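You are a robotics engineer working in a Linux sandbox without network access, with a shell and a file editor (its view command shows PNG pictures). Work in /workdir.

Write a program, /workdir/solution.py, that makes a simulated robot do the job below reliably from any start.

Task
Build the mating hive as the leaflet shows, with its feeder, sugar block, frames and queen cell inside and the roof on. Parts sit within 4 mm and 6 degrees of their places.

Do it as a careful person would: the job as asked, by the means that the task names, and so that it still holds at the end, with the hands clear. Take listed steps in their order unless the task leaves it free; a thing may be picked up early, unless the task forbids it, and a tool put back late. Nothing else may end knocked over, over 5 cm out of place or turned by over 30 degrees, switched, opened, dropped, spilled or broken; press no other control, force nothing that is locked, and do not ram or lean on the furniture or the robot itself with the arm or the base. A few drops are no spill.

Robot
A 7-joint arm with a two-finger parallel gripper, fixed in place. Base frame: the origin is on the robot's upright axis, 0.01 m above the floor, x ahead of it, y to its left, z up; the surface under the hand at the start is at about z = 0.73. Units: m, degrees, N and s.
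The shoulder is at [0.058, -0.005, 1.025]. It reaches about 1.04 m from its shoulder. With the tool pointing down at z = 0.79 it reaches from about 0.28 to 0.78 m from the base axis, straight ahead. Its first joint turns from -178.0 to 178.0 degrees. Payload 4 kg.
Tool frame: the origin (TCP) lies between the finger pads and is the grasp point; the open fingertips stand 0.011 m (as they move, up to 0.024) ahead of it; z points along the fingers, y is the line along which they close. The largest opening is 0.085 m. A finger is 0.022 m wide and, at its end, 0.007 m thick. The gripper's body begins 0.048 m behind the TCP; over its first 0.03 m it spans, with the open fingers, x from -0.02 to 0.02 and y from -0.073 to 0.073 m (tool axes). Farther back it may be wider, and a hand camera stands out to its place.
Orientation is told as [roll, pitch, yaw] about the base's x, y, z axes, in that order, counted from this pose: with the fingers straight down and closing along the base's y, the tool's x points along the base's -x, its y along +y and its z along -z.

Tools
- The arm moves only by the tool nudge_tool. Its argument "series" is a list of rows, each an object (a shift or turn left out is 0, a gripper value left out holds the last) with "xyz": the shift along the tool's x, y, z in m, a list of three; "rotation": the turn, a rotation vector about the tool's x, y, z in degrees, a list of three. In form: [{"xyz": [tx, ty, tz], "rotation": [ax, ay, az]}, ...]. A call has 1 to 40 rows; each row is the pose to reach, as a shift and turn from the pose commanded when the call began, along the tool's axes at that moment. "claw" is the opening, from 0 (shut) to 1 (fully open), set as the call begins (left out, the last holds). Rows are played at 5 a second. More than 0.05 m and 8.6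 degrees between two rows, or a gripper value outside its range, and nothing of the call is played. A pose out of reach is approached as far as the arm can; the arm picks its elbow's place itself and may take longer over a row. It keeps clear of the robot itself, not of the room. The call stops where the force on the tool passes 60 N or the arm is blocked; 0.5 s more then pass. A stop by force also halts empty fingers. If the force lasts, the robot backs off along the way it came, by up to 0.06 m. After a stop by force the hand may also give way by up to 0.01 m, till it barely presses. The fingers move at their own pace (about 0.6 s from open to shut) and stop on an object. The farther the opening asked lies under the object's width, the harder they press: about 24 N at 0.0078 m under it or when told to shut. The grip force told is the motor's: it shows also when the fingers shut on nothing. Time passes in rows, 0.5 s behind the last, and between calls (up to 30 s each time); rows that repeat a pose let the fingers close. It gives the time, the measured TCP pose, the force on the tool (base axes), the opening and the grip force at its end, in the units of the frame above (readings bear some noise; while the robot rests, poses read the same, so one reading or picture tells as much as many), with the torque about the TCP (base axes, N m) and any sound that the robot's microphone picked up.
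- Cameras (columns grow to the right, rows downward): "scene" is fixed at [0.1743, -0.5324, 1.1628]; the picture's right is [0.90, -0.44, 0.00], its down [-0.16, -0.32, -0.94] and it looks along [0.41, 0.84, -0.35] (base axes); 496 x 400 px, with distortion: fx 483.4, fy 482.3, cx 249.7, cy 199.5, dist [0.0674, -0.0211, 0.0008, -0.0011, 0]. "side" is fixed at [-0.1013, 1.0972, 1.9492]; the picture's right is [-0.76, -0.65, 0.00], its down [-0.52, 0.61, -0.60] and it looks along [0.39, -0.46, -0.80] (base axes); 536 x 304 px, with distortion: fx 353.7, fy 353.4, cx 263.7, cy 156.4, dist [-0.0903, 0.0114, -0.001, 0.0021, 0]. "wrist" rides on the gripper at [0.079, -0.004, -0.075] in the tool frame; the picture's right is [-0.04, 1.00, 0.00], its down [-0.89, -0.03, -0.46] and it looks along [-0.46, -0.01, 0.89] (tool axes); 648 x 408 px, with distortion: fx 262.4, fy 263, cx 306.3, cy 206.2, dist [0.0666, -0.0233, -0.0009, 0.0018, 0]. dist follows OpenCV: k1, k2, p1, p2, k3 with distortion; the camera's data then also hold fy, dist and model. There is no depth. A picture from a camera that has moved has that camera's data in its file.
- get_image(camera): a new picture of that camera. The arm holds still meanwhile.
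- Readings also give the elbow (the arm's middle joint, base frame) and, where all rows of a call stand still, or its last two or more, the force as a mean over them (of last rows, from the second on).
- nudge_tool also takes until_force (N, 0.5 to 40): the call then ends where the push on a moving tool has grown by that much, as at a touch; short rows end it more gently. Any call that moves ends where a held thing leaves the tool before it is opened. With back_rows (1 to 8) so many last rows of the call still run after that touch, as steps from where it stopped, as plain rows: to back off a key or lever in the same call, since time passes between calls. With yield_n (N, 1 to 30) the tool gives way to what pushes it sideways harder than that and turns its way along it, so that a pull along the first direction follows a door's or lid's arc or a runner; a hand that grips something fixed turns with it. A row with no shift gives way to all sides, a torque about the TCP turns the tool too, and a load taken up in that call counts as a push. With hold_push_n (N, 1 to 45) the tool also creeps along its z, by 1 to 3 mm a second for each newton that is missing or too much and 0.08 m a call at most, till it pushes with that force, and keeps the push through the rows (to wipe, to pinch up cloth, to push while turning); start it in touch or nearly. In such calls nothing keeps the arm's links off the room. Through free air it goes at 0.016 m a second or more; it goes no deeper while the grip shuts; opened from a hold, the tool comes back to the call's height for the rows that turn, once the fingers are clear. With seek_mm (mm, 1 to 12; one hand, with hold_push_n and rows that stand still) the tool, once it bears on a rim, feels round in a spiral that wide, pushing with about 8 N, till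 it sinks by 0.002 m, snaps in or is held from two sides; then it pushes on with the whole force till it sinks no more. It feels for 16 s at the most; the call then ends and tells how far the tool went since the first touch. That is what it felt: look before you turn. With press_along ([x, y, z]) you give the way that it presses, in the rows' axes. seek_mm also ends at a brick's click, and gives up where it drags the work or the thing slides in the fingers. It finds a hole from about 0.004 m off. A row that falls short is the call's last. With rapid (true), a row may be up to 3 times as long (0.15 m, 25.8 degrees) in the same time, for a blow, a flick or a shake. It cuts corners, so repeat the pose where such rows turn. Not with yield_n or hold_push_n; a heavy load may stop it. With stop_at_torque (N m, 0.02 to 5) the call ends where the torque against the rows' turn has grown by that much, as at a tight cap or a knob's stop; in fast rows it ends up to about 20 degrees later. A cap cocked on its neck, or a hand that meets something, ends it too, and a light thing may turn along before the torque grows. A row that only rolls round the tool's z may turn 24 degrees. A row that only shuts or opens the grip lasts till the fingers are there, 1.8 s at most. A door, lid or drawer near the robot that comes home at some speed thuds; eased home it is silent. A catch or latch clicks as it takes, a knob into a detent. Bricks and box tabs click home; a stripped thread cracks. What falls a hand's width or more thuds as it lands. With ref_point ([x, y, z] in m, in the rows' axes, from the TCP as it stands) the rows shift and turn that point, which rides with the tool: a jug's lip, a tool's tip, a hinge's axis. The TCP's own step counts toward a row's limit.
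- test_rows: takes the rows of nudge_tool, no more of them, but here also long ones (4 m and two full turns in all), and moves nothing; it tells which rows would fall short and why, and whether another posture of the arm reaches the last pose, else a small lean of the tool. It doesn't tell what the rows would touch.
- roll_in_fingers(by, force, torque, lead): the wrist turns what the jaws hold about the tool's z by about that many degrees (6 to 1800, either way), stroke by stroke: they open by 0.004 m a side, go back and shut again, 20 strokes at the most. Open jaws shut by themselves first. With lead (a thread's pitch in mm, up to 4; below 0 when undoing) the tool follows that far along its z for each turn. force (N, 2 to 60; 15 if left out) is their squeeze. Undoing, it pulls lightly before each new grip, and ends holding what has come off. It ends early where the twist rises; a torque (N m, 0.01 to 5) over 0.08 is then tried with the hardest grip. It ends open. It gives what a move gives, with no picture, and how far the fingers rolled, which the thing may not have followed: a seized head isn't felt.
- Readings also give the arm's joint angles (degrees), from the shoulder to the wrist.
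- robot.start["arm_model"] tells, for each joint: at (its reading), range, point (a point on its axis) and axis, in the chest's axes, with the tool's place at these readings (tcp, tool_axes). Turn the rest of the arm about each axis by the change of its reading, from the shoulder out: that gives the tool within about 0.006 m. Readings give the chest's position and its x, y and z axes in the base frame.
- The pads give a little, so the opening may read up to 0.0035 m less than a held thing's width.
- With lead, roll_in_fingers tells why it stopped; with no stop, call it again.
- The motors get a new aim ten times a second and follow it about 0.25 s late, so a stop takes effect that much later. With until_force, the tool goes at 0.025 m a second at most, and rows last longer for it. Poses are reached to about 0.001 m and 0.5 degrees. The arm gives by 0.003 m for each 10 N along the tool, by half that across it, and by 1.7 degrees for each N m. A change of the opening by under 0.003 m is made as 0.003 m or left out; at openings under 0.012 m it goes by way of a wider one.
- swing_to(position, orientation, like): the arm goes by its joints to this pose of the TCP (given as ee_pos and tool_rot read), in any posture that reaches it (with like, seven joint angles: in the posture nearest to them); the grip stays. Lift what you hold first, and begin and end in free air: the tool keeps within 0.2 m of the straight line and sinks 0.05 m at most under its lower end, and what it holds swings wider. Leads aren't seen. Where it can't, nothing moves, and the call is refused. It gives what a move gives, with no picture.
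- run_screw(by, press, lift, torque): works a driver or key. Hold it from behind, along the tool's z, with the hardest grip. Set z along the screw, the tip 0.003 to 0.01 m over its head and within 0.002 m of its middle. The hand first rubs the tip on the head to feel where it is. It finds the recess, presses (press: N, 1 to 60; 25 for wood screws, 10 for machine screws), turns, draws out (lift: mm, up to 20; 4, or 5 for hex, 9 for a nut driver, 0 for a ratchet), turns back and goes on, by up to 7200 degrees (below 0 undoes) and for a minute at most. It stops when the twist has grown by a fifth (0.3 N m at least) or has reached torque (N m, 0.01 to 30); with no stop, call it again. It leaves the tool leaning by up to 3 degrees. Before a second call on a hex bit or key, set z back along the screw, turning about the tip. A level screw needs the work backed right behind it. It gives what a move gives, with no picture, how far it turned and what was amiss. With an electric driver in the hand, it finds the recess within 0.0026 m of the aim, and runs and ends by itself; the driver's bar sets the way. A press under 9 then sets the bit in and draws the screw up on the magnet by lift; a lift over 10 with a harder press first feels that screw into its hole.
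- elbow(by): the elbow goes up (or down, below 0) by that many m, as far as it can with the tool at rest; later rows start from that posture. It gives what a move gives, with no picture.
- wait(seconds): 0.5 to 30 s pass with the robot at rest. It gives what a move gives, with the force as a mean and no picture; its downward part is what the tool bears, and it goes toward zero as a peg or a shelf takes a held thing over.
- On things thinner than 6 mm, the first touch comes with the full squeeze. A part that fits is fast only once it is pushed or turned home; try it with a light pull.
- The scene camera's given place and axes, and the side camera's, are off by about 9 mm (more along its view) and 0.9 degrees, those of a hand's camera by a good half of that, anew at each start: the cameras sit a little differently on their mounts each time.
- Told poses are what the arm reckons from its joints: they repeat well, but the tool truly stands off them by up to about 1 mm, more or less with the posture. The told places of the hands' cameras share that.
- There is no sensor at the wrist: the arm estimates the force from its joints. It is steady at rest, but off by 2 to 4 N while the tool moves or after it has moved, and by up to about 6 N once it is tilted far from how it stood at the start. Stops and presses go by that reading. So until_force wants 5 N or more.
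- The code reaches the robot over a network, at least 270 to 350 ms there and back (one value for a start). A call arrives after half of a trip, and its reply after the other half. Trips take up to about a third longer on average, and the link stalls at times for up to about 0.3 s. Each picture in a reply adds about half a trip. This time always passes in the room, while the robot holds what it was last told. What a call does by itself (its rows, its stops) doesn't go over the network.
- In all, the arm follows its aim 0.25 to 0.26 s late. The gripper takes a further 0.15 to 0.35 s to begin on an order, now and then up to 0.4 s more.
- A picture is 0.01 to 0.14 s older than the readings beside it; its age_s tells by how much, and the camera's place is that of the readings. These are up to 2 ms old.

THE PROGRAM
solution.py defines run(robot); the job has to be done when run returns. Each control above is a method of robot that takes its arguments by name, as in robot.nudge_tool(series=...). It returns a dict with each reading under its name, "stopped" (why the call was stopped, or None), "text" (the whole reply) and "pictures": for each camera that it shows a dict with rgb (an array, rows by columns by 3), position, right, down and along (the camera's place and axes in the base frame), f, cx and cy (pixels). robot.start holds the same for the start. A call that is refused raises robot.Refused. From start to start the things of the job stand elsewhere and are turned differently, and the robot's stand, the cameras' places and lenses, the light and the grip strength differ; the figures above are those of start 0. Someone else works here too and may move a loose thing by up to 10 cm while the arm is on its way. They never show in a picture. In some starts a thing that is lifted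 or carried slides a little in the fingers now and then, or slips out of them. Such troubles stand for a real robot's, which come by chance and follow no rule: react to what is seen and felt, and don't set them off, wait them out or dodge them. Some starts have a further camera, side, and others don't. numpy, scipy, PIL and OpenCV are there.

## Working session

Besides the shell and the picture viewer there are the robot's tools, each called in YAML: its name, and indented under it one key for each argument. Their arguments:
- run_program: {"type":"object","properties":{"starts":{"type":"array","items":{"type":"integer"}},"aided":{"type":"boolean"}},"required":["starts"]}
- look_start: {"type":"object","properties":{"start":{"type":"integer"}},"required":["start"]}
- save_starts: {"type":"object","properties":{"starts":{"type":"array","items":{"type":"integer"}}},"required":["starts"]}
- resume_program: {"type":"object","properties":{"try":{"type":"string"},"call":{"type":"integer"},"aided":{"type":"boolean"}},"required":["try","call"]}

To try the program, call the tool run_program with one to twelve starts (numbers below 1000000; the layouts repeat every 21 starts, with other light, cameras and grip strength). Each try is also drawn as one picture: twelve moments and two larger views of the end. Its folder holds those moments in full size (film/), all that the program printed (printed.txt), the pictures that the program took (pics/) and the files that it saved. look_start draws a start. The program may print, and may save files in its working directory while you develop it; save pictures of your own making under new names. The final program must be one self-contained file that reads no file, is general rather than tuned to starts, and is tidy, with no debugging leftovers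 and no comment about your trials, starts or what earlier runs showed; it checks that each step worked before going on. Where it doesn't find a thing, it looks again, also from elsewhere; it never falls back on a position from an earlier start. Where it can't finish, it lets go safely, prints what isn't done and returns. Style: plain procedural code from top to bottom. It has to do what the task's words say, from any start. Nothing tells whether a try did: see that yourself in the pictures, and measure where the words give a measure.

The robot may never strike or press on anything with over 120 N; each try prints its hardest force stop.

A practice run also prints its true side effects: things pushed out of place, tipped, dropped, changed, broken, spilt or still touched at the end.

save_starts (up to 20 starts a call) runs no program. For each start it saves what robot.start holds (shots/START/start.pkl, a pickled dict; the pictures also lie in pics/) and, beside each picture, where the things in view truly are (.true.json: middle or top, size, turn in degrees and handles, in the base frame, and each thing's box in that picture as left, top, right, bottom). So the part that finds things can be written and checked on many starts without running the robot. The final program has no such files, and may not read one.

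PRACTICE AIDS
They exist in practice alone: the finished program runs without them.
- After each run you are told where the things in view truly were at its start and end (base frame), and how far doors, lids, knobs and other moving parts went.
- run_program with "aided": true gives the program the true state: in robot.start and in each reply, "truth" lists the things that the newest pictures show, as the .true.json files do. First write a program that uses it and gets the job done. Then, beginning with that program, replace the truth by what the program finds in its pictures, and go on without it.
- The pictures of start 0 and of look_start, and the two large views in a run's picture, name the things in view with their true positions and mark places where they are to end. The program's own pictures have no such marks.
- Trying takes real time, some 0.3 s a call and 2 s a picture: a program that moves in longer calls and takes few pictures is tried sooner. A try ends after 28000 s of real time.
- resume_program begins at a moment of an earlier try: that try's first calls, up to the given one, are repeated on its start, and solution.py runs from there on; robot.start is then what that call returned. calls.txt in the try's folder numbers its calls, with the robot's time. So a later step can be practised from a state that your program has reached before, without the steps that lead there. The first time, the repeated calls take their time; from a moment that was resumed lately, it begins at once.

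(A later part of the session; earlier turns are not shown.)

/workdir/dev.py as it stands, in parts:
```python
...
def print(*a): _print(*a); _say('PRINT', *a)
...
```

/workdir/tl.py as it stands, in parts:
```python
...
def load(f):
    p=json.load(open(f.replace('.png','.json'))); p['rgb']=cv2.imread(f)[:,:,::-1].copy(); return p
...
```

```bash
cd /workdir && cat dev.py aid.py vt.py tl.py; nproc; free -g
```

```text
import pickle as _pickle, time as _time, traceback as _tb
np.set_printoptions(precision=1, suppress=True, linewidth=190, floatmode='fixed')
_run = run
_K6 = np.array([1e3, 1e3, 1e3, 57.3, 57.3, 57.3])
_TR = []
def _r(r): return '%.2f/%d/%.2f' % (r['support'], r['expected'], r['paint'])
def _say(*a):
    _TR.append('%4d %6.1f ' % (NOW['L'].calls, NOW['L'].t) + ' '.join(str(x) for x in a)); open('trace.txt', 'a').write(_TR[-1] + '\n')
def _own(T, g): return np.r_[g[:3] @ T[:3, :3], g[3:] @ T[:3, :3]] * _K6
def trace(what, *a):
    if what == 'grip':
        h = NOW['held']; tool = tool_of(NOW['view']); T = tool @ h['first grip']
        _say('  grip', _r(a[0]), _own(T, gap(T, a[0]['pose'])), _r(a[1]), _own(T, gap(T, a[1]['pose'])), 'SLID' if a[2] else '', 'pic', NOW['L'].pics)
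    elif what in ('confirm', 'track', 'guide'): _say(' ', what, a[0]['kind'], _r(a[1]), _own(a[0]['pose'], gap(a[0]['pose'], a[1]['pose'])), 'pic', NOW['L'].pics)
    elif what == 'closed': _say(' closed', '%.1f of %.1f' % (NOW['width'] * 1e3, a[1]['width'] * 1e3), 'F', NOW['force'])
    elif what == 'aim': _say(' aim', _own(a[0]['pose'], a[1]), 'arm', _own(a[0]['pose'], gap(NOW['aim'], NOW['tool'])), 'F', NOW['force'])
    elif what == 'lowered': _say(' lowered to %.1f' % (a[2] * 1e3), 'free' if a[3] else 'STOP', _own(a[0]['pose'], gap(pose_of(a[1]), a[0]['pose'])), 'arm', _own(a[0]['pose'], gap(NOW['aim'], NOW['tool'])), 'F', NOW['force'])
    elif what == 'plan':
        p = a[1]; _say('PLAN', a[0], p and 'cost %.1f width %.1f tilt %.0f %s' % (p['cost'], p['grasp']['width'] * 1e3, np.degrees(np.arccos(-p['grasp']['tool'][2, 2])), 'PARK' if p.get('parking') else ''), 'q', np.array(NOW['joints']))
    elif what == 'placed':
        F = [t for t in _truth([NOW['L'].truth]) if t['kind'] == 'floor']
        for t in _truth([NOW['L'].truth]):
            if t['kind'] == a[0]['kind'] and size(t['pose'][:2, 3] - a[0]['pose'][:2, 3]) < 0.015: _say('PLACED', t['kind'], _own(a[0]['pose'], gap(a[0]['pose'], t['pose']))[:3], 'tilt', t['t']['tilt'], 'z', F and (t['pose'][2, 3] - F[0]['pose'][2, 3]).round(4))
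    elif what == 'calibrated': _say('CAL', [_r(r) for r in a[0]], 'worst %.1f' % a[1], gap(np.eye(4), NOW['eye fix']) * _K6, 'z %.4f' % a[2][2, 3], turn_of(spin([0, 0, -yaw_of(a[2])]) @ a[2][:3, :3]) / DEG)
    else: _say(what, *a)
_print = print
def print(*a): _print(*a); _say('PRINT', *a)
_KIND={'hive floor':'floor','notched hive wall':'side wall','entrance wall':'entrance wall','end wall':'end wall','comb frame':'frame','queen excluder':'excluder','hive feeder':'feeder','sugar block':'sugar block','inner cover':'cover','queen cell':'queen cell','feed hole bung':'bung','hive roof':'roof','plug block':'plug block','hive parts stand':'stand','leaflet':'leaflet'}
def _truth(lists):
    out = []
    for l in lists:
        new = []
        for t in l or []:
            if t['name'] in _KIND:
                k = _KIND[t['name']]; P = upright(np.r_[t['centre'][:2], t['foot_top_z'][0]], t['yaw'] * DEG)
                if k == 'floor': P = P @ pose([0.016, 0, 0])
                if k == 'leaflet': P = P @ pose([0, -0.0225, 0.1328], spin([60.1 * DEG, 0, 0]))
                new.append(dict(kind=k, pose=P, t=t))
        out = [o for o in out if not any(n['kind'] == o['kind'] and (n['kind'] not in ('frame', 'side wall') or size(n['pose'][:3, 3] - o['pose'][:3, 3]) < 0.015) for n in new)] + new
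    return out
class _Log:
    def __init__(s, robot):
        s._r = robot; s.Refused = robot.Refused; s.start = robot.start; s.log = [('start', {}, s._slim(robot.start), None)]; s.calls = 0; s.pics = 0; s.t = 0; s.truths = [robot.start.get('truth')]; s.truth = None
    def _slim(s, r):
        r = dict(r); r['pictures'] = {k: {a: b for a, b in p.items() if a != 'rgb'} for k, p in r.get('pictures', {}).items()}; return r
    def __getattr__(s, name):
        def call(**kw):
            NOW['L'] = s
            r = getattr(s._r, name)(**kw); s.calls += 1; s.t = r.get('t', s.t); x = dict(tool=NOW.get('tool'), width=NOW.get('width'), tag=NOW.get('tag'))
            if name == 'get_image':
                s.pics += 1; s.truth = r.get('truth'); s.truths.append(s.truth)
                x.update(things=[dict(t, held=t is NOW['held']) for t in THINGS], fix=NOW['eye fix'], table=NOW['table'])
            s.log.append((name, kw, s._slim(r), x))
            odd = [l for l in r['text'].split('\n') if any(w in l for w in ('sound', 'heard', 'thud', 'click', 'out of reach'))]
            if odd or (r.get('stopped') and 'row\'s line' not in r['stopped']): _say('!!', name, r.get('stopped'), odd)
            return r
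        return call
def run(robot):
    L = _Log(robot); t0 = _time.time()
    try: _run(L)
    except Exception: _print(_tb.format_exc()[-700:]); _say(_tb.format_exc())
    finally:
        _pickle.dump(L.log, open('log.pkl', 'wb')); _print('real', round(_time.time() - t0), 'cpu', round(_time.process_time()), 'pictures', L.pics, 'sim', round(L.t))


def detect(robot, views):
    THINGS[:] = [dict(kind=t['kind'], pose=t['pose']) for t in _truth(robot.truths)]
    trace('known', sorted(t['kind'] for t in THINGS) if len(THINGS) != 18 else 'all')
    floor = all_of('floor')[0]; NOW['table'] = z = floor['pose'][2, 3]
    for k in range(3):
        more, ok = calibrate(robot, floor)
        if ok: break
        NOW['eye fix'] = np.eye(4); THINGS[:] = [dict(kind=t['kind'], pose=t['pose']) for t in _truth(robot.truths)]; floor = all_of('floor')[0]
    for t in all_but(floor): t['pose'] = raised(t['pose'], NOW['table'] - z)
    NOW['dz'] = NOW['table'] - z
def seek(robot, thing):
    travel(robot, eased(viewpoint(thing['pose'][:3, 3], 0.42, 0, 15))); look(robot)
    c = [t for t in _truth(robot.truths) if t['kind'] == thing['kind'] and not any(size(o['pose'][:3, 3] - t['pose'][:3, 3]) < 0.012 for o in all_of(thing['kind']) if o is not thing)]
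    t = min(c, key=lambda t: size(t['pose'][:3, 3] - thing['pose'][:3, 3]))
    trace('SEEK', thing['kind'], _own(thing['pose'], gap(thing['pose'], t['pose'])), t['t'])
    if t['t']['tilt'] > 10: raise RuntimeError('tipped')
    relocate(thing, raised(t['pose'], NOW['dz']))
import os; os.environ['OMP_NUM_THREADS']='1'; os.environ['OPENBLAS_NUM_THREADS']='1'
import glob, pickle, sys, time, tl
for _f in sorted(glob.glob('/workdir/src/*.py')): exec(compile(open(_f).read(),_f,'exec'))
np.set_printoptions(precision=2,suppress=True,linewidth=170)
KIND={'hive floor':'floor','notched hive wall':'side wall','entrance wall':'entrance wall','end wall':'end wall','comb frame':'frame','queen excluder':'excluder','hive feeder':'feeder','sugar block':'sugar block','inner cover':'cover','queen cell':'queen cell','feed hole bung':'bung','hive roof':'roof','plug block':'plug block','hive parts stand':'stand','leaflet':'leaflet'}
def loadrun(d,build=True):
    L=pickle.load(open(d+'/log.pkl','rb')); files=sorted(glob.glob(d+'/pics/*_wrist.png')); st=L[0][2]; V=[]
    tool=pose(st['ee_pos'],Rotation.from_euler('xyz',st['tool_rot'],degrees=True).as_matrix()@FINGERS_DOWN)
    NOW['mount']=inv(tool)@camera_pose(st['pictures']['wrist']); NOW['eye fix']=np.eye(4)
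    G=[l for l in L if l[0]=='get_image' and 'wrist' in l[2]['pictures']]; files=files[len(files)-len(G):]
    for f,(n,kw,r,x) in zip(files,G):
        shot=dict(r['pictures']['wrist'],file=f,tag=x['tag'],truth=r.get('truth'),width=x['width']); V.append(getview(shot) if build else shot)
    return L,V
def getview(shot):
    shot=dict(shot,rgb=cv2.imread(shot['file'])[:,:,::-1].copy()); v=make_view(shot,shot['width']); v.update(shot=shot,tag=shot['tag'],truth=shot['truth']); return v
def truethings(lists):
    T={}
    for l in lists:
        for t in l or []:
            if t['name'] in KIND:
                k=KIND[t['name']]; P=upright(np.r_[t['centre'][:2],t['foot_top_z'][0]],t['yaw']*DEG)
                if k=='floor': P=P@pose([0.016,0,0])
                T[k,round(t['centre'][0],2),round(t['centre'][1],2)]=dict(kind=k,pose=P,t=t)
    return list(T.values())
def undist(v):
    s=v['shot']; return cv2.undistort(s['rgb'],v['lens'],np.array(s['dist'],float))[:,:,::-1]
def draw(v,things,z=2,edges=False):
    I=cv2.resize(np.clip(undist(v)*1.15,0,255).astype(np.uint8),None,fx=z,fy=z,interpolation=cv2.INTER_CUBIC)
    if edges:
        for p in v['pixels']: I[int((p[1]+.5)*z),int((p[0]+.5)*z)]=(0,255,255)
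    for t in things:
        s=sight(v,t['kind'],t['pose'],[o for o in things if o is not t]); m=misses(s,s['pixels'])
        for p,e in zip(s['pixels'],m): cv2.circle(I,tuple(((p+0.5)*z*8-4).astype(int)),5,(0,255,0) if abs(e)<1 else (255,0,255),-1,cv2.LINE_AA,3)
    return I
K6=np.array([1e3,1e3,1e3,57.3,57.3,57.3])
import cv2, numpy as np, pickle, json, glob, os, sys
def sheet(files, cols, out, scale=1.0, labels=None):
    ims=[cv2.imread(f) if isinstance(f,str) else f for f in files]
    ims=[cv2.resize(i,None,fx=scale,fy=scale,interpolation=cv2.INTER_CUBIC) for i in ims]
    h=max(i.shape[0] for i in ims); w=max(i.shape[1] for i in ims)
    rows=(len(ims)+cols-1)//cols
    S=np.zeros((rows*h,cols*w,3),np.uint8)
    for k,i in enumerate(ims):
        r,c=divmod(k,cols); S[r*h:r*h+i.shape[0],c*w:c*w+i.shape[1]]=i
        cv2.putText(S,str(labels[k] if labels else k),(c*w+4,r*h+18),0,0.6,(0,0,255),2)
    cv2.imwrite(out,S)
def cam_R(p):
    R=np.array([p['right'],p['down'],p['along']],float)
    U,_,V=np.linalg.svd(R); return U@V
def proj(p,X):
    X=np.atleast_2d(X); c=(X-np.array(p['position']))@cam_R(p).T
    x=c[:,0]/c[:,2]; y=c[:,1]/c[:,2]; k1,k2,p1,p2,k3=p['dist']; r=x*x+y*y
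    g=1+k1*r+k2*r*r+k3*r**3
    return np.c_[p['f']*(x*g+2*p1*x*y+p2*(r+2*x*x))+p['cx'], p['fy']*(y*g+p1*(r+2*y*y)+2*p2*x*y)+p['cy']]
def ray(p,uv):
    K=np.array([[p['f'],0,p['cx']],[0,p['fy'],p['cy']],[0,0,1]])
    n=cv2.undistortPointsIter(np.array(uv,float).reshape(-1,1,2),K,np.array(p['dist'],float),None,None,(3,50,1e-9)).reshape(-1,2)
    return np.c_[n,np.ones(len(n))]@cam_R(p)
def onz(p,uv,z):
    d=ray(p,uv); o=np.array(p['position']); return o+d*((z-o[2])/d[:,2])[:,None]
def load(f):
    p=json.load(open(f.replace('.png','.json'))); p['rgb']=cv2.imread(f)[:,:,::-1].copy(); return p
def start(i): return pickle.load(open(f'shots/{i}/start.pkl','rb'))
def truth(i):
    T={}
    for c in ('scene','wrist','side'):
        f=f'shots/{i}/pics/000_{c}.true.json'
        if os.path.exists(f):
            for t in json.load(open(f))['things']: T[(t['name'],tuple(t['centre']))]=t
    return list(T.values())
2
               total        used        free      shared  buff/cache   available
Mem:               3           0           3           0           0           3
Swap:              0           0           0
```

View /workdir/start0/pics/000_scene.png

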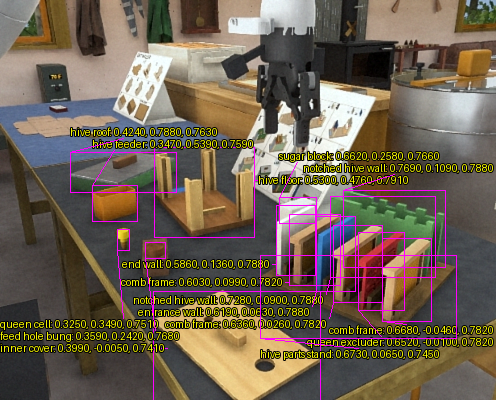

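View /workdir/v/lay1.png

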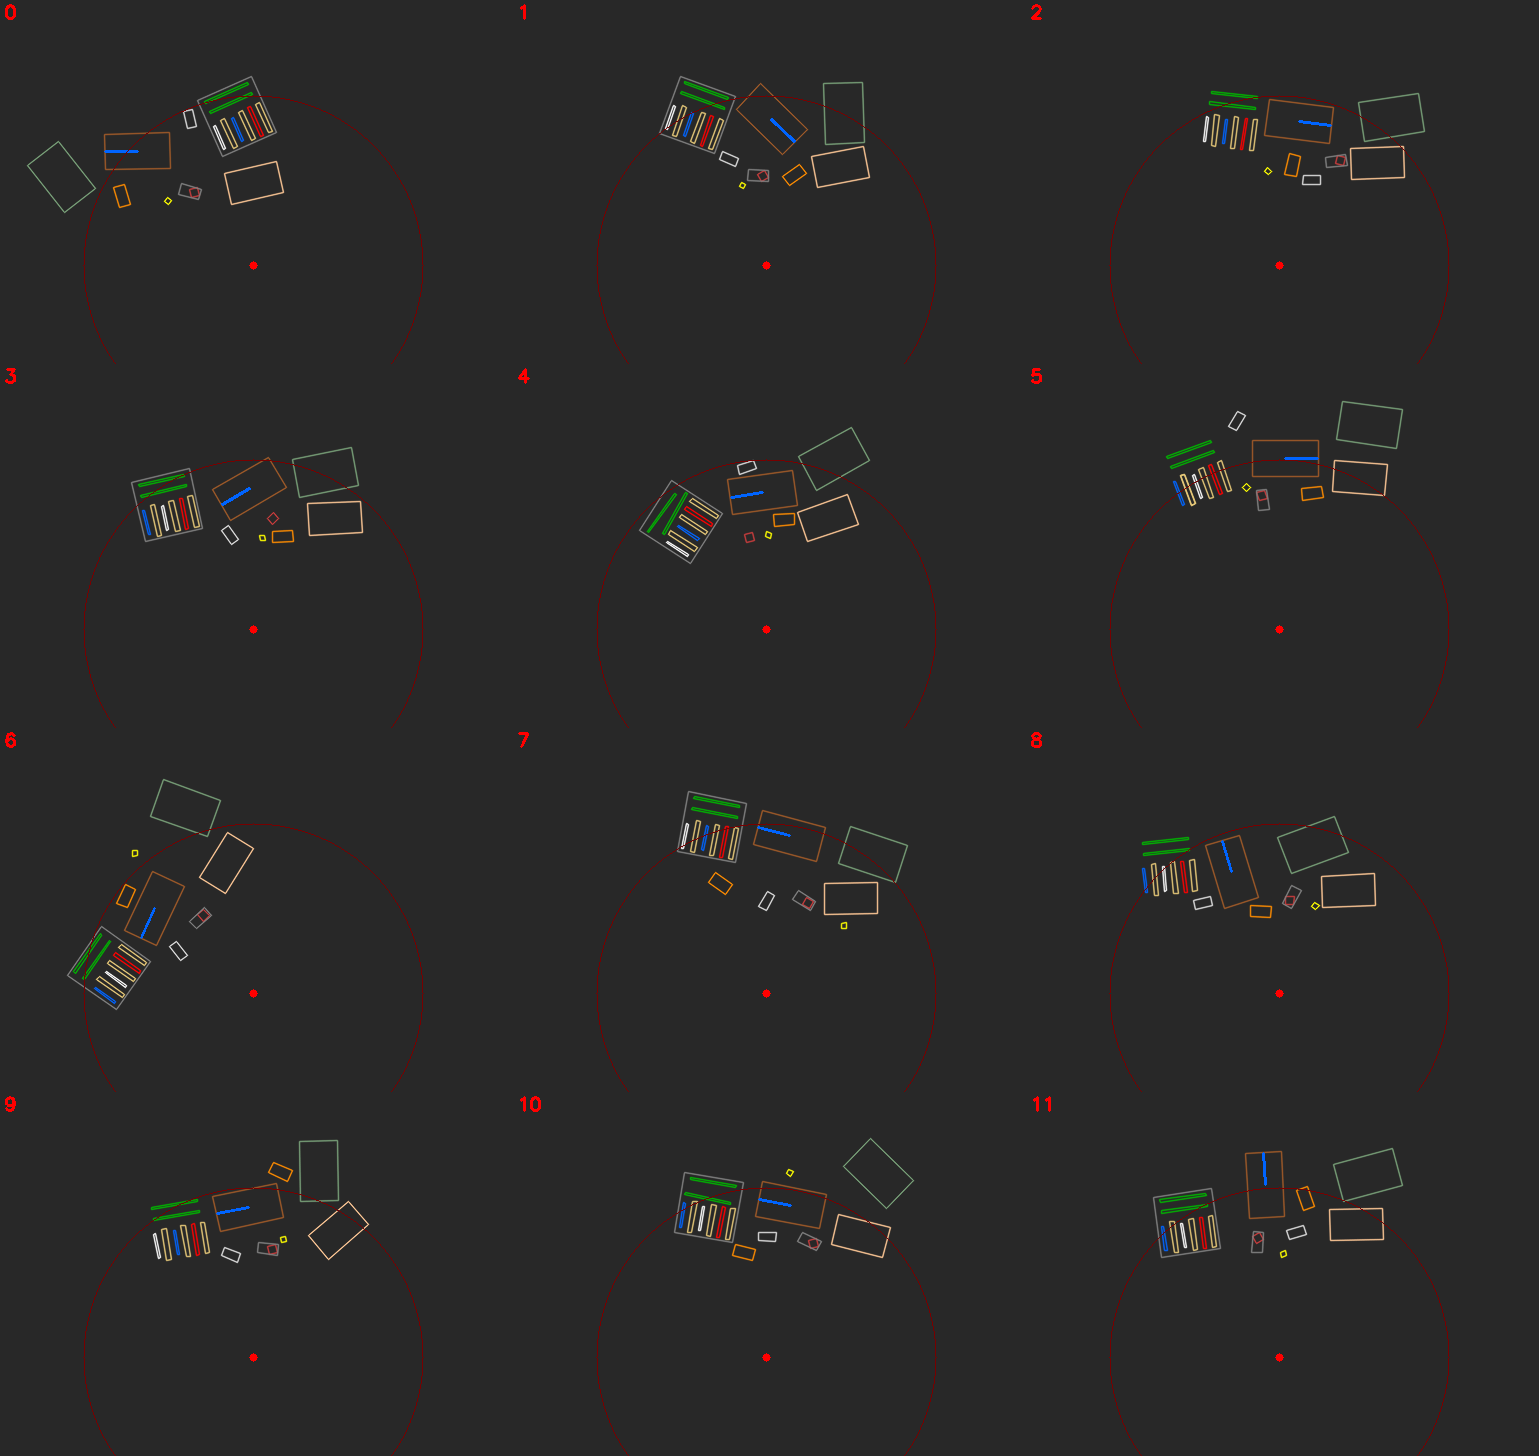

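View /workdir/v/lay2.png

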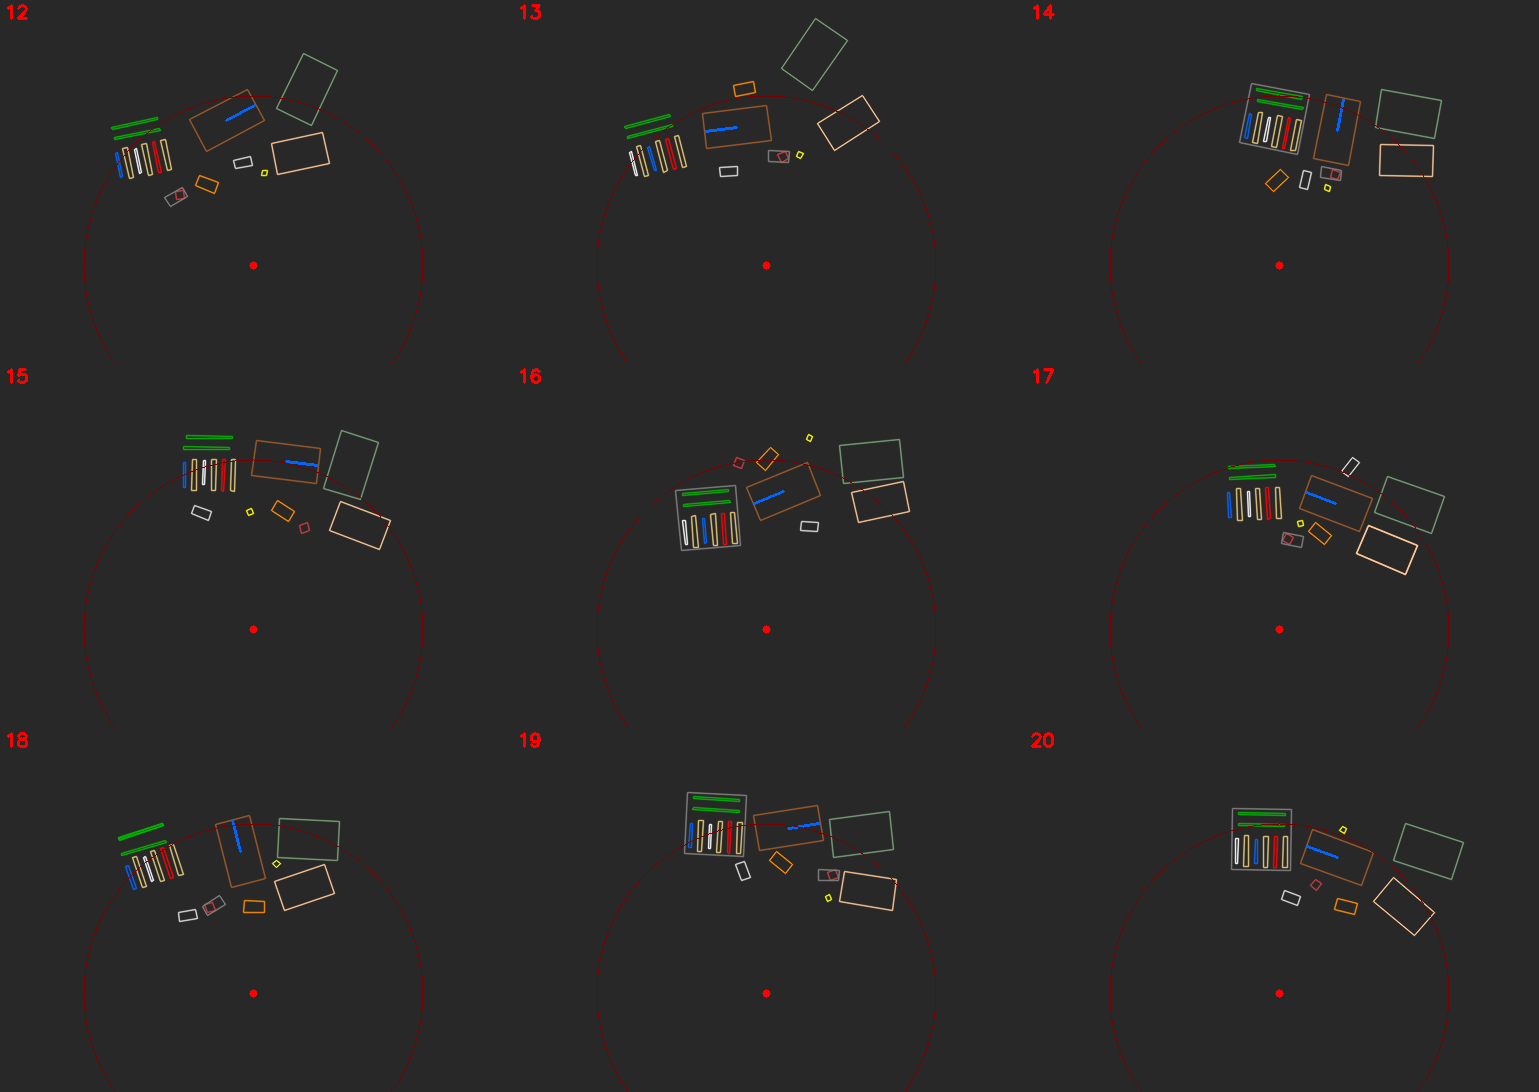

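```bash
cd /workdir && ls v runs runs/010_start0 pics shots/0 shots/0/pics; cat p1.py; cat shots/0/pics/000_scene.true.json | head -c 2500
```

```text
pics:

runs:
004_start6
005_start8
007_start8
008_start14
009_start0
009_start1
009_start10
009_start11
009_start13
009_start2
009_start3
009_start4
009_start5
009_start6
009_start7
009_start9
010_start0
010_start16
010_start2
010_start3

runs/010_start0:
calls.txt
film.png
log.pkl
printed.txt
solution.py
trace.txt

shots/0:
pics
start.pkl

shots/0/pics:
000_scene.json
000_scene.png
000_scene.true.json
000_side.json
000_side.png
000_side.true.json
000_wrist.json
000_wrist.png
000_wrist.true.json

v:
a.png
b.png
c.png
lay1.png
lay2.png
exec(open('vt.py').read())
LEAF={}
for d in glob.glob('runs/0*_start*'):
    try: L=pickle.load(open(d+'/log.pkl','rb'))
    except Exception: continue
    if isinstance(L[0],tuple): LEAF.setdefault(int(d.split('start')[1])%21,[]).extend(t for l in L for t in l[2].get('truth') or [] if t['name'] in('leaflet','hive parts stand','plug block'))
def world(st):
    T=truethings([tl.truth(st)]); THINGS[:]=T+[t for t in truethings([LEAF.get(st%21)]) if t['kind'] not in [o['kind'] for o in T]][:3]; fl=all_of('floor')[0]; NOW.update(table=fl['pose'][2,3],held=None)
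    for t in all_of('leaflet'): t['pose']=t['pose']@pose([0,-0.0965+0.074,0.1328],spin([60.1*DEG,0,0]))
    P=np.concatenate([corners(boxes(SHAPES[t['kind']][:1],t['pose'])) for t in THINGS if t['kind']!='leaflet']); NOW['table edges']=ConvexHull(P[:,:2]).equations
    return fl
def dry(st,fl):
    out=[]
    for step in steps_in_order():
        kind=step[0]; s=kind[:4]
        if not all_of(kind): continue
        for k in range(3):
            m=next_move(step)
            if not m: s+=' XXX'; t=[t for t in all_of(kind) if 'seat' not in t][0]; P=hive_places(step)[0]; break
            t=m['thing']; P=m['place']; G=m['grasp']['tool']; s+=' %.0f/%.0f%s'%(m['cost'],np.degrees(np.arccos(-G[2,2])),'*' if m['grasp']['width']!=GRIPS[kind][0]['width'] else '')
            t['pose']=pose_of(P)
            if not m.get('parking'): break
            s+=' P'+(P['base'] or {'kind':'t'})['kind'][0]
        t['seat']=P['seat']; t['pose']=pose_of(P); out.append(s)
    return out
if __name__=='__main__':
  for st in map(int,sys.argv[1:] or range(21)):
    t0=time.time(); fl=world(st); print(st,'L' if all_of('leaflet') else '-',' | '.join(o for o in dry(st,fl) if 'X' in o or 'P' in o or '*' in o or int(o.split()[1].split('/')[0])>6),'%.0fs'%(time.time()-t0))
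{"time_s": 0.0, "things": [{"name": "hive floor", "centre": [0.53, 0.476, 0.791], "size": [0.268, 0.146, 0.122], "yaw": -89.0, "tilt": 0, "foot_top_z": [0.73, 0.852], "box": [154, 147, 254, 237]}, {"name": "notched hive wall", "centre": [0.728, 0.09, 0.788], "size": [0.191, 0.009, 0.1], "yaw": 114.0, "tilt": 0, "foot_top_z": [0.738, 0.838], "box": [330, 196, 435, 277]}, {"name": "notched hive wall", "centre": [0.769, 0.109, 0.788], "size": [0.191, 0.009, 0.1], "yaw": 114.0, "tilt": 0, "foot_top_z": [0.738, 0.838], "box": [343, 190, 445, 267]}, {"name": "entrance wall", "centre": [0.619, 0.063, 0.788], "size": [0.009, 0.101, 0.1], "yaw": 114.0, "tilt": 0, "foot_top_z": [0.738, 0.838], "box": [316, 216, 355, 291]}, {"name": "end wall", "centre": [0.586, 0.136, 0.788], "size": [0.009, 0.101, 0.1], "yaw": 114.0, "tilt": 0, "foot_top_z": [0.738, 0.838], "box": [276, 205, 315, 275]}, {"name": "comb frame", "centre": [0.603, 0.099, 0.782], "size": [0.018, 0.129, 0.088], "yaw": 114.0, "tilt": 0, "foot_top_z": [0.738, 0.826], "box": [289, 214, 340, 285]}, {"name": "comb frame", "centre": [0.636, 0.026, 0.782], "size": [0.018, 0.129, 0.088], "yaw": 114.0, "tilt": 0, "foot_top_z": [0.738, 0.826], "box": [333, 225, 382, 302]}, {"name": "comb frame", "centre": [0.668, -0.046, 0.782], "size": [0.018, 0.129, 0.088], "yaw": 114.0, "tilt": 0, "foot_top_z": [0.738, 0.826], "box": [382, 238, 431, 321]}, {"name": "queen excluder", "centre": [0.652, -0.01, 0.782], "size": [0.012, 0.129, 0.088], "yaw": 114.0, "tilt": 0, "foot_top_z": [0.738, 0.826], "box": [358, 232, 404, 310]}, {"name": "hive feeder", "centre": [0.347, 0.539, 0.759], "size": [0.047, 0.085, 0.058], "yaw": -75.0, "tilt": 0, "foot_top_z": [0.73, 0.788], "box": [92, 185, 137, 221]}, {"name": "sugar block", "centre": [0.662, 0.258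, 0.766], "size": [0.037, 0.072, 0.072], "yaw": 103.0, "tilt": 0, "foot_top_z": [0.73, 0.802], "box": [279, 197, 316, 223]}, {"name": "inner cover", "centre": [0.399, -0.005, 0.741], "size": [0.218, 0.128, 0.022], "yaw": -77.0, "tilt": 0, "foot_top_z": [0.73, 0.752], "box": [153, 291, 320, 401]}, {"name": "queen cell", "centre": [0.325, 0.349, 0.751], "size": [0.021, 0.021, 0.042], "yaw": -125.0, "tilt": 0, "foot_top_z": [0.73, 0.772], "box": [117, 229, 129, 250]}, {"name": "feed hole bung", "centre": [0.359, 0.242, 0.768], "size": [0.034, 0.034, 0.02], "yaw": 13.0, "tilt": 0, "foot_top_z": [0.758, 0.778], "box": [145, 242, 165, 258]}, {"name": "hive roof", "centre": [0.424, 0.788, 0.763],
```

```bash
cd /workdir && grep -n "PLAN ('cover" runs/010_start0/trace.txt; awk '/PLAN \(.cover/{f=1} f' runs/010_start0/trace.txt | grep -v "  grip\|track\|guide" | cut -c1-190 | head -60; python - <<'E'
import pickle
L=pickle.load(open('runs/010_start0/log.pkl','rb'))
seen=set()
for n,kw,r,x in L:
    s=r.get('stopped')
    if s and s[:30] not in seen: seen.add(s[:30]); print(n,{k:v for k,v in kw.items() if k!='series'}); print(r['text'])
L=pickle.load(open('runs/010_start3/log.pkl','rb'))
for n,kw,r,x in L:
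    s=r.get('stopped')
    if s and s[:20] not in {q[:20] for q in seen}: seen.add(s[:30]); print(n,{k:v for k,v in kw.items() if k!='series'}); print(r['text'])
E
```

```text
193: 264  576.6 PLAN ('cover', 0, 0, 116) cost 2.6 width 13.6 tilt 15  q [ 45.6  52.2   8.2  48.6  -6.3  79.9 -38.2]
 264  576.6 PLAN ('cover', 0, 0, 116) cost 2.6 width 13.6 tilt 15  q [ 45.6  52.2   8.2  48.6  -6.3  79.9 -38.2]
 267  583.3   confirm cover 0.83/232/1.00 [-0.3  0.2  0.1 -0.0  0.1  0.4] pic 94
 272  597.8  closed 15.9 of 13.6 F [0.8 1.2 1.9]
 276  607.5   confirm floor 0.87/172/1.00 [ 0.5 -0.9  1.1  0.0  0.0 -0.3] pic 97
 279  612.1  aim [-0.0 -0.0  0.0  0.0 -0.0 -0.0] arm [-0.4 -0.2  0.4 -0.2  0.1  0.1] F [-0.1 -0.2  0.2]
 282  616.4  lowered to -1.5 free [-0.4 -0.7  1.7 -0.7  1.6  0.1] arm [ 0.1 -0.2  3.2 -0.2  0.5  0.0] F [ 1.1 -1.1  4.6]
 285  621.4 PLACED cover [-0.1 -0.4 -1.3] tilt 2 z 0.116
 285  621.4 PLAN ('bung', 71.8, 0, 116.4) cost 4.0 width 33.8 tilt 0  q [  48.6   47.5   21.7   61.6  -30.3   67.5 -113.5]
 288  628.4   confirm bung 0.98/55/1.00 [-0.4 -0.6 -1.1 -0.0  0.0  0.0] pic 101
 293  641.3  closed 33.6 of 33.8 F [0.2 0.4 1.5]
 297  652.1   confirm floor 0.58/537/0.88 [-0.5  0.9  0.8  0.3  0.2  0.1] pic 104
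 300  656.8  aim [-0.3 -1.1 -0.0 -0.1 -0.1  0.1] arm [ 0.0 -0.3 -0.1  0.1 -0.2 -0.2] F [ 1.5  0.4 -0.3]
 303  661.5  lowered to -1.5 STOP [-0.1 -0.9  1.9  0.1 -0.0 -0.0] arm [-0.2 -0.4  0.0  0.0  0.0  0.0] F [ 1.3 -0.7  2.5]
 306  665.7 PLACED bung [ 0.8 -1.2  2.1] tilt 0 z 0.121
 306  665.7 PLAN ('queen cell', -57.2, 0, 94.5) cost 2.3 width 21.0 tilt 10  q [ 28.3  50.3 -26.9  57.8  21.1  76.2  99.3]
 309  672.4 !! elbow None ['out of reach, approached as far as the arm can: row 1']
 310  672.4   confirm queen cell 0.76/42/1.00 [ 0.0 -0.0  0.0  0.0 -0.0  0.0] pic 108
 315  685.3  closed 20.7 of 21.0 F [1.2 1.3 0.6]
 319  694.3   confirm floor 0.65/331/0.85 [ 1.1 -0.7 -1.0  0.1  0.0 -0.0] pic 111
 322  698.7  aim [ 0.3 -1.0 -0.2 -0.0  0.0  0.1] arm [ 1.0 -0.0 -0.6 -0.0 -0.2  0.0] F [1.0 0.1 2.8]
 325  704.3  lowered to 15.5 free [ 1.4 -1.2 15.7  0.0 -0.1 -0.2] arm [ 0.4  0.0 -1.0 -0.0 -0.2 -0.2] F [1.9 1.8 2.5]
 327  707.8  lowered to -1.5 STOP [ 1.8 -2.2  4.7 -0.5  0.1 -0.2] arm [ 0.8 -0.6 -0.0 -0.5 -0.0 -0.1] F [2.6 1.3 1.8]
 329  710.2  aim [-0.2 -0.2  0.2 -0.0 -0.2  0.0] arm [ 0.6 -0.3 -0.3 -0.1  0.1 -0.1] F [ 0.5  1.2 -0.6]
 332  715.2  lowered to -1.5 STOP [ 1.1  5.1  5.1 10.7  0.3 -0.2] arm [ 0.6 -0.5  0.1 -0.4  0.2 -0.2] F [0.0 1.0 1.1]
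 334  718.8  aim [ -0.2   4.2  -1.4 -11.1  -0.1   0.0] arm [ 0.8 -0.1  0.2  0.1 -0.3 -0.2] F [ 0.9  3.1 -0.2]
 336  722.1  aim [ 0.4 -1.0  0.4  0.0 -0.0  0.1] arm [-0.1 -0.1  0.1  0.1 -0.2 -0.1] F [2.7 0.8 0.1]
 339  726.3  lowered to 14.7 STOP [ 1.7 -2.2 32.5 -0.2  0.1 -0.2] arm [-0.4  0.3  0.0 -0.2  0.0 -0.2] F [ 2.1  0.8 -0.6]
 341  728.1  aim [-2.1  2.2  0.0 -0.0 -0.0 -0.0] arm [ 0.3  0.3 -0.7 -0.2  0.0 -0.2] F [ 2.4  1.6 -0.8]
 343  730.0  aim [-0.2 -0.2  0.1  0.0 -0.0 -0.0] arm [ 0.6  0.4 -0.7 -0.2 -0.0 -0.2] F [ 1.7  2.8 -0.9]
 346  735.5  lowered to 15.9 free [-0.3 -0.4 15.6 -0.3  0.1 -0.3] arm [ 0.7 -0.1 -0.4 -0.2  0.1 -0.3] F [2.1 1.6 0.0]
 348  738.0  lowered to -1.5 STOP [-0.1 -0.7 11.8 -0.3  0.0 -0.2] arm [ 0.9 -0.5 -0.0 -0.2 -0.0 -0.2] F [2.6 1.0 0.0]
 350  740.3  aim [ 0.9 -0.1 -0.2  0.0  0.0 -0.0] arm [ 0.9 -0.1  0.9 -0.2  0.1 -0.2] F [ 2.4  0.3 -0.5]
 353  746.0  lowered to -1.5 STOP [ 0.6  0.6  6.7 -0.2  0.1 -0.3] arm [ 0.9 -0.1 -0.0 -0.3  0.1 -0.3] F [ 2.8 -0.1  2.0]
 355  748.4  aim [ 0.0 -0.7  0.2 -0.0 -0.0  0.0] arm [ 0.6  0.2  0.0 -0.3  0.1 -0.2] F [3.4 1.1 1.2]
 358  753.5  lowered to -1.5 STOP [ 0.2 -0.5  6.3 -0.3  0.1 -0.3] arm [-0.0  0.5  0.0 -0.2  0.1 -0.3] F [2.7 0.6 0.9]
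 360  755.9  aim [-0.4  0.4  0.1  0.0  0.0 -0.0] arm [ 0.1  0.2  0.6 -0.2  0.1 -0.2] F [ 0.5 -0.1  0.6]
 363  760.8  lowered to -1.5 STOP [ 1.7  0.8  5.9 -0.3  0.1 -0.1] arm [ 0.7  0.3 -0.0 -0.2 -0.0 -0.1] F [1.1 0.3 3.5]
 365  763.3  aim [-1.1 -0.7 -0.0  0.0 -0.1 -0.0] arm [ 0.4 -0.4  0.1 -0.2  0.1 -0.2] F [1.5 1.1 1.3]
 368  767.4  lowered to -1.5 STOP [ 0.2 -0.8 11.6 -0.5  0.2 -0.2] arm [ 1.2  0.6  0.0 -0.5  0.2 -0.2] F [0.3 0.5 1.0]
 370  769.8  aim [ 1.1 -4.0  2.8  9.5  0.1 -0.0] arm [ 0.6 -0.6  1.1 -0.1 -0.1 -0.2] F [1.3 0.0 0.3]
 372  772.9  aim [ 0.7 -2.1  0.0  0.0  0.1 -0.0] arm [ 0.3 -0.1  0.4 -0.1  0.1  0.1] F [0.9 0.3 0.0]
 374  774.8  aim [-0.1  0.4  0.3  0.0 -0.0  0.0] arm [ 1.1 -0.0  0.6 -0.2  0.1  0.1] F [ 0.9  0.7 -0.8]
 377  779.6  lowered to -1.5 STOP [ 2.2 -2.2 10.3 -0.3  0.1  0.2] arm [ 0.9 -0.0 -0.0 -0.2  0.0  0.1] F [0.3 0.0 0.7]
 379  781.8  aim [-1.4  2.0  0.3  0.1 -0.2 -0.1] arm [ 0.8  0.2 -0.2 -0.2  0.0  0.1] F [0.5 0.2 0.8]
 381  783.9  aim [-0.0 -0.2 -0.2 -0.0 -0.0  0.0] arm [ 0.4 -0.0 -0.3  0.2 -0.3  0.2] F [0.4 1.5 1.0]
 384  789.4  lowered to -1.5 free [-0.1  0.9 -1.3  0.4 -0.4  0.3] arm [ 0.8 -0.2 -0.6  0.2 -0.3  0.2] F [1.5 2.5 1.5]
 387  794.0 PLACED queen cell [-1.1 -0.0 -0.5] tilt 0 z 0.094
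 387  794.0 PLAN ('roof', 0, 0, 103) cost 5.2 width 18.8 tilt 40  q [44.4 52.0 -4.3 50.0 -0.1 67.3 14.4]
 390  801.9   confirm roof 0.91/179/1.00 [-0.7  0.2  0.9 -0.1  0.0 -0.3] pic 140
 395  816.6  closed 20.1 of 18.8 F [ 1.5 -0.3  0.3]
 400  833.3   confirm floor 0.00/0/1.00 [ 0.0  0.0  0.0  0.0 -0.0  0.0] pic 143
 402  835.4   confirm floor 0.00/0/1.00 [ 0.0  0.0  0.0  0.0 -0.0  0.0] pic 144
 404  841.2 SEEK floor [ 0.6  0.9  0.2  0.3 -0.2  0.1] {'name': 'hive floor', 'centre': [0.53, 0.476, 0.791], 'size': [0.268, 0.146, 0.122], 'yaw': -89.0, 'tilt': 0, 'foot_top_z': [0.73, 0.8
 406  847.3   confirm floor 0.00/0/1.00 [0.0 0.0 0.0 0.0 0.0 0.0] pic 146
 408  849.4   confirm floor 0.00/0/1.00 [0.0 0.0 0.0 0.0 0.0 0.0] pic 147
 410  855.6 SEEK floor [ 0.0  0.0 -0.0  0.0  0.0  0.0] {'name': 'hive floor', 'centre': [0.53, 0.476, 0.791], 'size': [0.268, 0.146, 0.122], 'yaw': -89.0, 'tilt': 0, 'foot_top_z': [0.73, 0.8
 412  861.7   confirm floor 0.00/0/1.00 [0.0 0.0 0.0 0.0 0.0 0.0] pic 149
 414  863.9   confirm floor 0.00/0/1.00 [0.0 0.0 0.0 0.0 0.0 0.0] pic 150
 416  870.0 SEEK floor [ 0.0  0.0 -0.0  0.0  0.0  0.0] {'name': 'hive floor', 'centre': [0.53, 0.476, 0.791], 'size': [0.268, 0.146, 0.122], 'yaw': -89.0, 'tilt': 0, 'foot_top_z': [0.73, 0.8
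 418  876.1   confirm floor 0.00/0/1.00 [0.0 0.0 0.0 0.0 0.0 0.0] pic 152
nudge_tool {'until_force': 6}
t: 102.0
ee_pos: [0.5319, 0.3842, 0.8011]
tool_rot: [-0.2, 0.0, -178.8]
wrist_force: [2.1, 1.0, 2.1]
moment: [-0.2, 0.29, 0.02]
gripper_width: 0.0468
grasp_force: 21.3
joint angles: [50.2, 54.9, 23.7, 68.2, -22.3, 61.0, -23.6]
elbow: [0.2861, 0.262, 1.264]
joints allow a turn about the tool's z of: [170.0, -240.0]
chest position: [0.0, -0.0001, 1.0247]
chest axes: [[1.0, 0.0, 0.0], [0.0, 1.0, 0.0], [0.0, 0.0, 1.0]]
stopped in row 8: the force on the tool changed by as much as was asked; the commanded pose now lies on the row's line, as far along as the tool got
nudge_tool {'until_force': 6}
t: 200.0
ee_pos: [0.5318, 0.3553, 0.8501]
tool_rot: [-0.5, 0.0, -178.9]
wrist_force: [1.4, 1.6, 2.1]
moment: [-0.34, 0.15, 0.13]
gripper_width: 0.0087
grasp_force: 23.5
joint angles: [47.6, 48.7, 22.1, 70.9, -18.9, 63.5, -22.9]
elbow: [0.2778, 0.2309, 1.301]
joints allow a turn about the tool's z of: [170.0, -240.0]
chest position: [0.0, -0.0001, 1.0247]
chest axes: [[1.0, 0.0, 0.0], [0.0, 1.0, 0.0], [0.0, 0.0, 1.0]]
stopped in row 32: the force on the tool changed by as much as was asked; the commanded pose now lies on the row's line, as far along as the tool got
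nudge_tool {'until_force': 6}
t: 358.5
ee_pos: [0.4702, 0.4544, 0.9369]
tool_rot: [-0.3, -15.5, 91.2]
wrist_force: [1.6, -0.1, -1.6]
moment: [-0.09, 0.2, 0.17]
gripper_width: 0.0087
grasp_force: 23.6
joint angles: [53.8, 39.4, 21.7, 74.2, -29.6, 61.8, -113.9]
elbow: [0.223, 0.2129, 1.3489]
joints allow a turn about the tool's z of: [70.0, -340.0]
chest position: [0.0, -0.0001, 1.0247]
chest axes: [[1.0, 0.0, 0.0], [0.0, 1.0, 0.0], [0.0, 0.0, 1.0]]
stopped in row 9: the force on the tool changed by as much as was asked; the commanded pose now lies on the row's line, as far along as the tool got
nudge_tool {'until_force': 6}
t: 661.5
ee_pos: [0.532, 0.39, 0.8814]
tool_rot: [-0.1, -0.1, -29.2]
wrist_force: [1.3, -0.7, 2.5]
moment: [0.01, 0.16, 0.06]
gripper_width: 0.0336
grasp_force: 19.1
joint angles: [28.1, 51.9, -26.4, 60.6, 21.7, 72.0, 98.6]
elbow: [0.3529, 0.15, 1.286]
joints allow a turn about the tool's z of: [310.0, -90.0]
chest position: [0.0, -0.0001, 1.0247]
chest axes: [[1.0, 0.0, 0.0], [0.0, 1.0, 0.0], [0.0, 0.0, 1.0]]
stopped in row 7: the force on the tool changed by as much as was asked; the commanded pose now lies on the row's line, as far along as the tool got
nudge_tool {'until_force': 6}
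t: 726.3
ee_pos: [0.5248, 0.5136, 0.9098]
tool_rot: [-0.2, 21.3, -119.2]
wrist_force: [2.1, 0.8, -0.6]
moment: [-0.23, 0.2, -0.02]
gripper_width: 0.0207
grasp_force: 18.6
joint angles: [42.3, 45.0, -5.7, 68.7, -2.3, 46.0, 16.5]
elbow: [0.2831, 0.196, 1.3232]
joints allow a turn about the tool's z of: [220.0, -190.0]
chest position: [0.0, -0.0001, 1.0247]
chest axes: [[1.0, 0.0, 0.0], [0.0, 1.0, 0.0], [0.0, 0.0, 1.0]]
stopped in row 5: the force on the tool changed by as much as was asked; the commanded pose now lies on the row's line, as far along as the tool got
nudge_tool {'until_force': 6}
t: 738.0
ee_pos: [0.5259, 0.5116, 0.8891]
tool_rot: [-0.3, 21.3, -119.3]
wrist_force: [2.6, 1.0, 0.0]
moment: [-0.2, 0.36, 0.29]
gripper_width: 0.0207
grasp_force: 19.0
joint angles: [41.9, 46.2, -5.9, 70.5, -2.3, 43.1, 16.9]
elbow: [0.2891, 0.1981, 1.317]
joints allow a turn about the tool's z of: [220.0, -190.0]
chest position: [0.0, -0.0001, 1.0247]
chest axes: [[1.0, 0.0, 0.0], [0.0, 1.0, 0.0], [0.0, 0.0, 1.0]]
stopped in row 4: the force on the tool changed by as much as was asked; the commanded pose now lies on the row's line, as far along as the tool got
nudge_tool {'until_force': 6}
t: 746.0
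ee_pos: [0.5246, 0.511, 0.8839]
tool_rot: [-0.2, 21.3, -119.3]
wrist_force: [2.8, -0.1, 2.0]
moment: [-0.1, 0.32, 0.27]
gripper_width: 0.0207
grasp_force: 18.6
joint angles: [41.9, 46.4, -6.0, 71.1, -2.2, 42.2, 16.8]
elbow: [0.2901, 0.199, 1.3159]
joints allow a turn about the tool's z of: [230.0, -190.0]
chest position: [0.0, -0.0001, 1.0247]
chest axes: [[1.0, 0.0, 0.0], [0.0, 1.0, 0.0], [0.0, 0.0, 1.0]]
stopped in row 11: the force on the tool changed by as much as was asked; the commanded pose now lies on the row's line, as far along as the tool got
nudge_tool {'until_force': 6}
t: 898.4
ee_pos: [0.5306, 0.4477, 0.9076]
tool_rot: [-0.4, -40.0, 91.2]
wrist_force: [2.0, 0.7, -0.9]
moment: [-0.28, 0.34, 0.43]
gripper_width: 0.0201
grasp_force: 21.5
joint angles: [25.6, 42.6, -3.4, 84.8, -50.4, 44.4, -81.9]
elbow: [0.3191, 0.118, 1.335]
joints allow a turn about the tool's z of: [100.0, -340.0]
chest position: [0.0, -0.0001, 1.0247]
chest axes: [[1.0, 0.0, 0.0], [0.0, 1.0, 0.0], [0.0, 0.0, 1.0]]
stopped in row 15: the force on the tool changed by as much as was asked; the commanded pose now lies on the row's line, as far along as the tool got
nudge_tool {'until_force': 6}
t: 919.4
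ee_pos: [0.5298, 0.4486, 0.909]
tool_rot: [-0.3, -40.0, 91.1]
wrist_force: [0.7, -2.2, -3.2]
moment: [-0.03, 0.28, 0.22]
gripper_width: 0.0201
grasp_force: 21.2
joint angles: [25.8, 42.5, -3.4, 84.8, -50.3, 44.5, -82.3]
elbow: [0.3182, 0.1189, 1.3352]
joints allow a turn about the tool's z of: [100.0, -340.0]
chest position: [0.0001, -0.0001, 1.0247]
chest axes: [[1.0, 0.0, -0.0001], [0.0, 1.0, 0.0], [0.0001, 0.0, 1.0]]
stopped in row 6: the force on the tool changed by as much as was asked; the commanded pose now lies on the row's line, as far along as the tool got
nudge_tool {'until_force': 6}
t: 956.1
ee_pos: [0.529, 0.4484, 0.9079]
tool_rot: [-0.1, -43.4, 91.1]
wrist_force: [-0.2, -0.9, -3.7]
moment: [0.01, -0.04, 0.15]
gripper_width: 0.0201
grasp_force: 21.4
joint angles: [22.4, 43.2, -6.7, 86.8, -54.3, 43.2, -76.7]
elbow: [0.3281, 0.105, 1.3318]
joints allow a turn about the tool's z of: [100.0, -340.0]
chest position: [0.0, -0.0001, 1.0247]
chest axes: [[1.0, 0.0, 0.0], [0.0, 1.0, 0.0], [0.0, 0.0, 1.0]]
stopped in row 10: the force on the tool changed by as much as was asked; the commanded pose now lies on the row's line, as far along as the tool got
```

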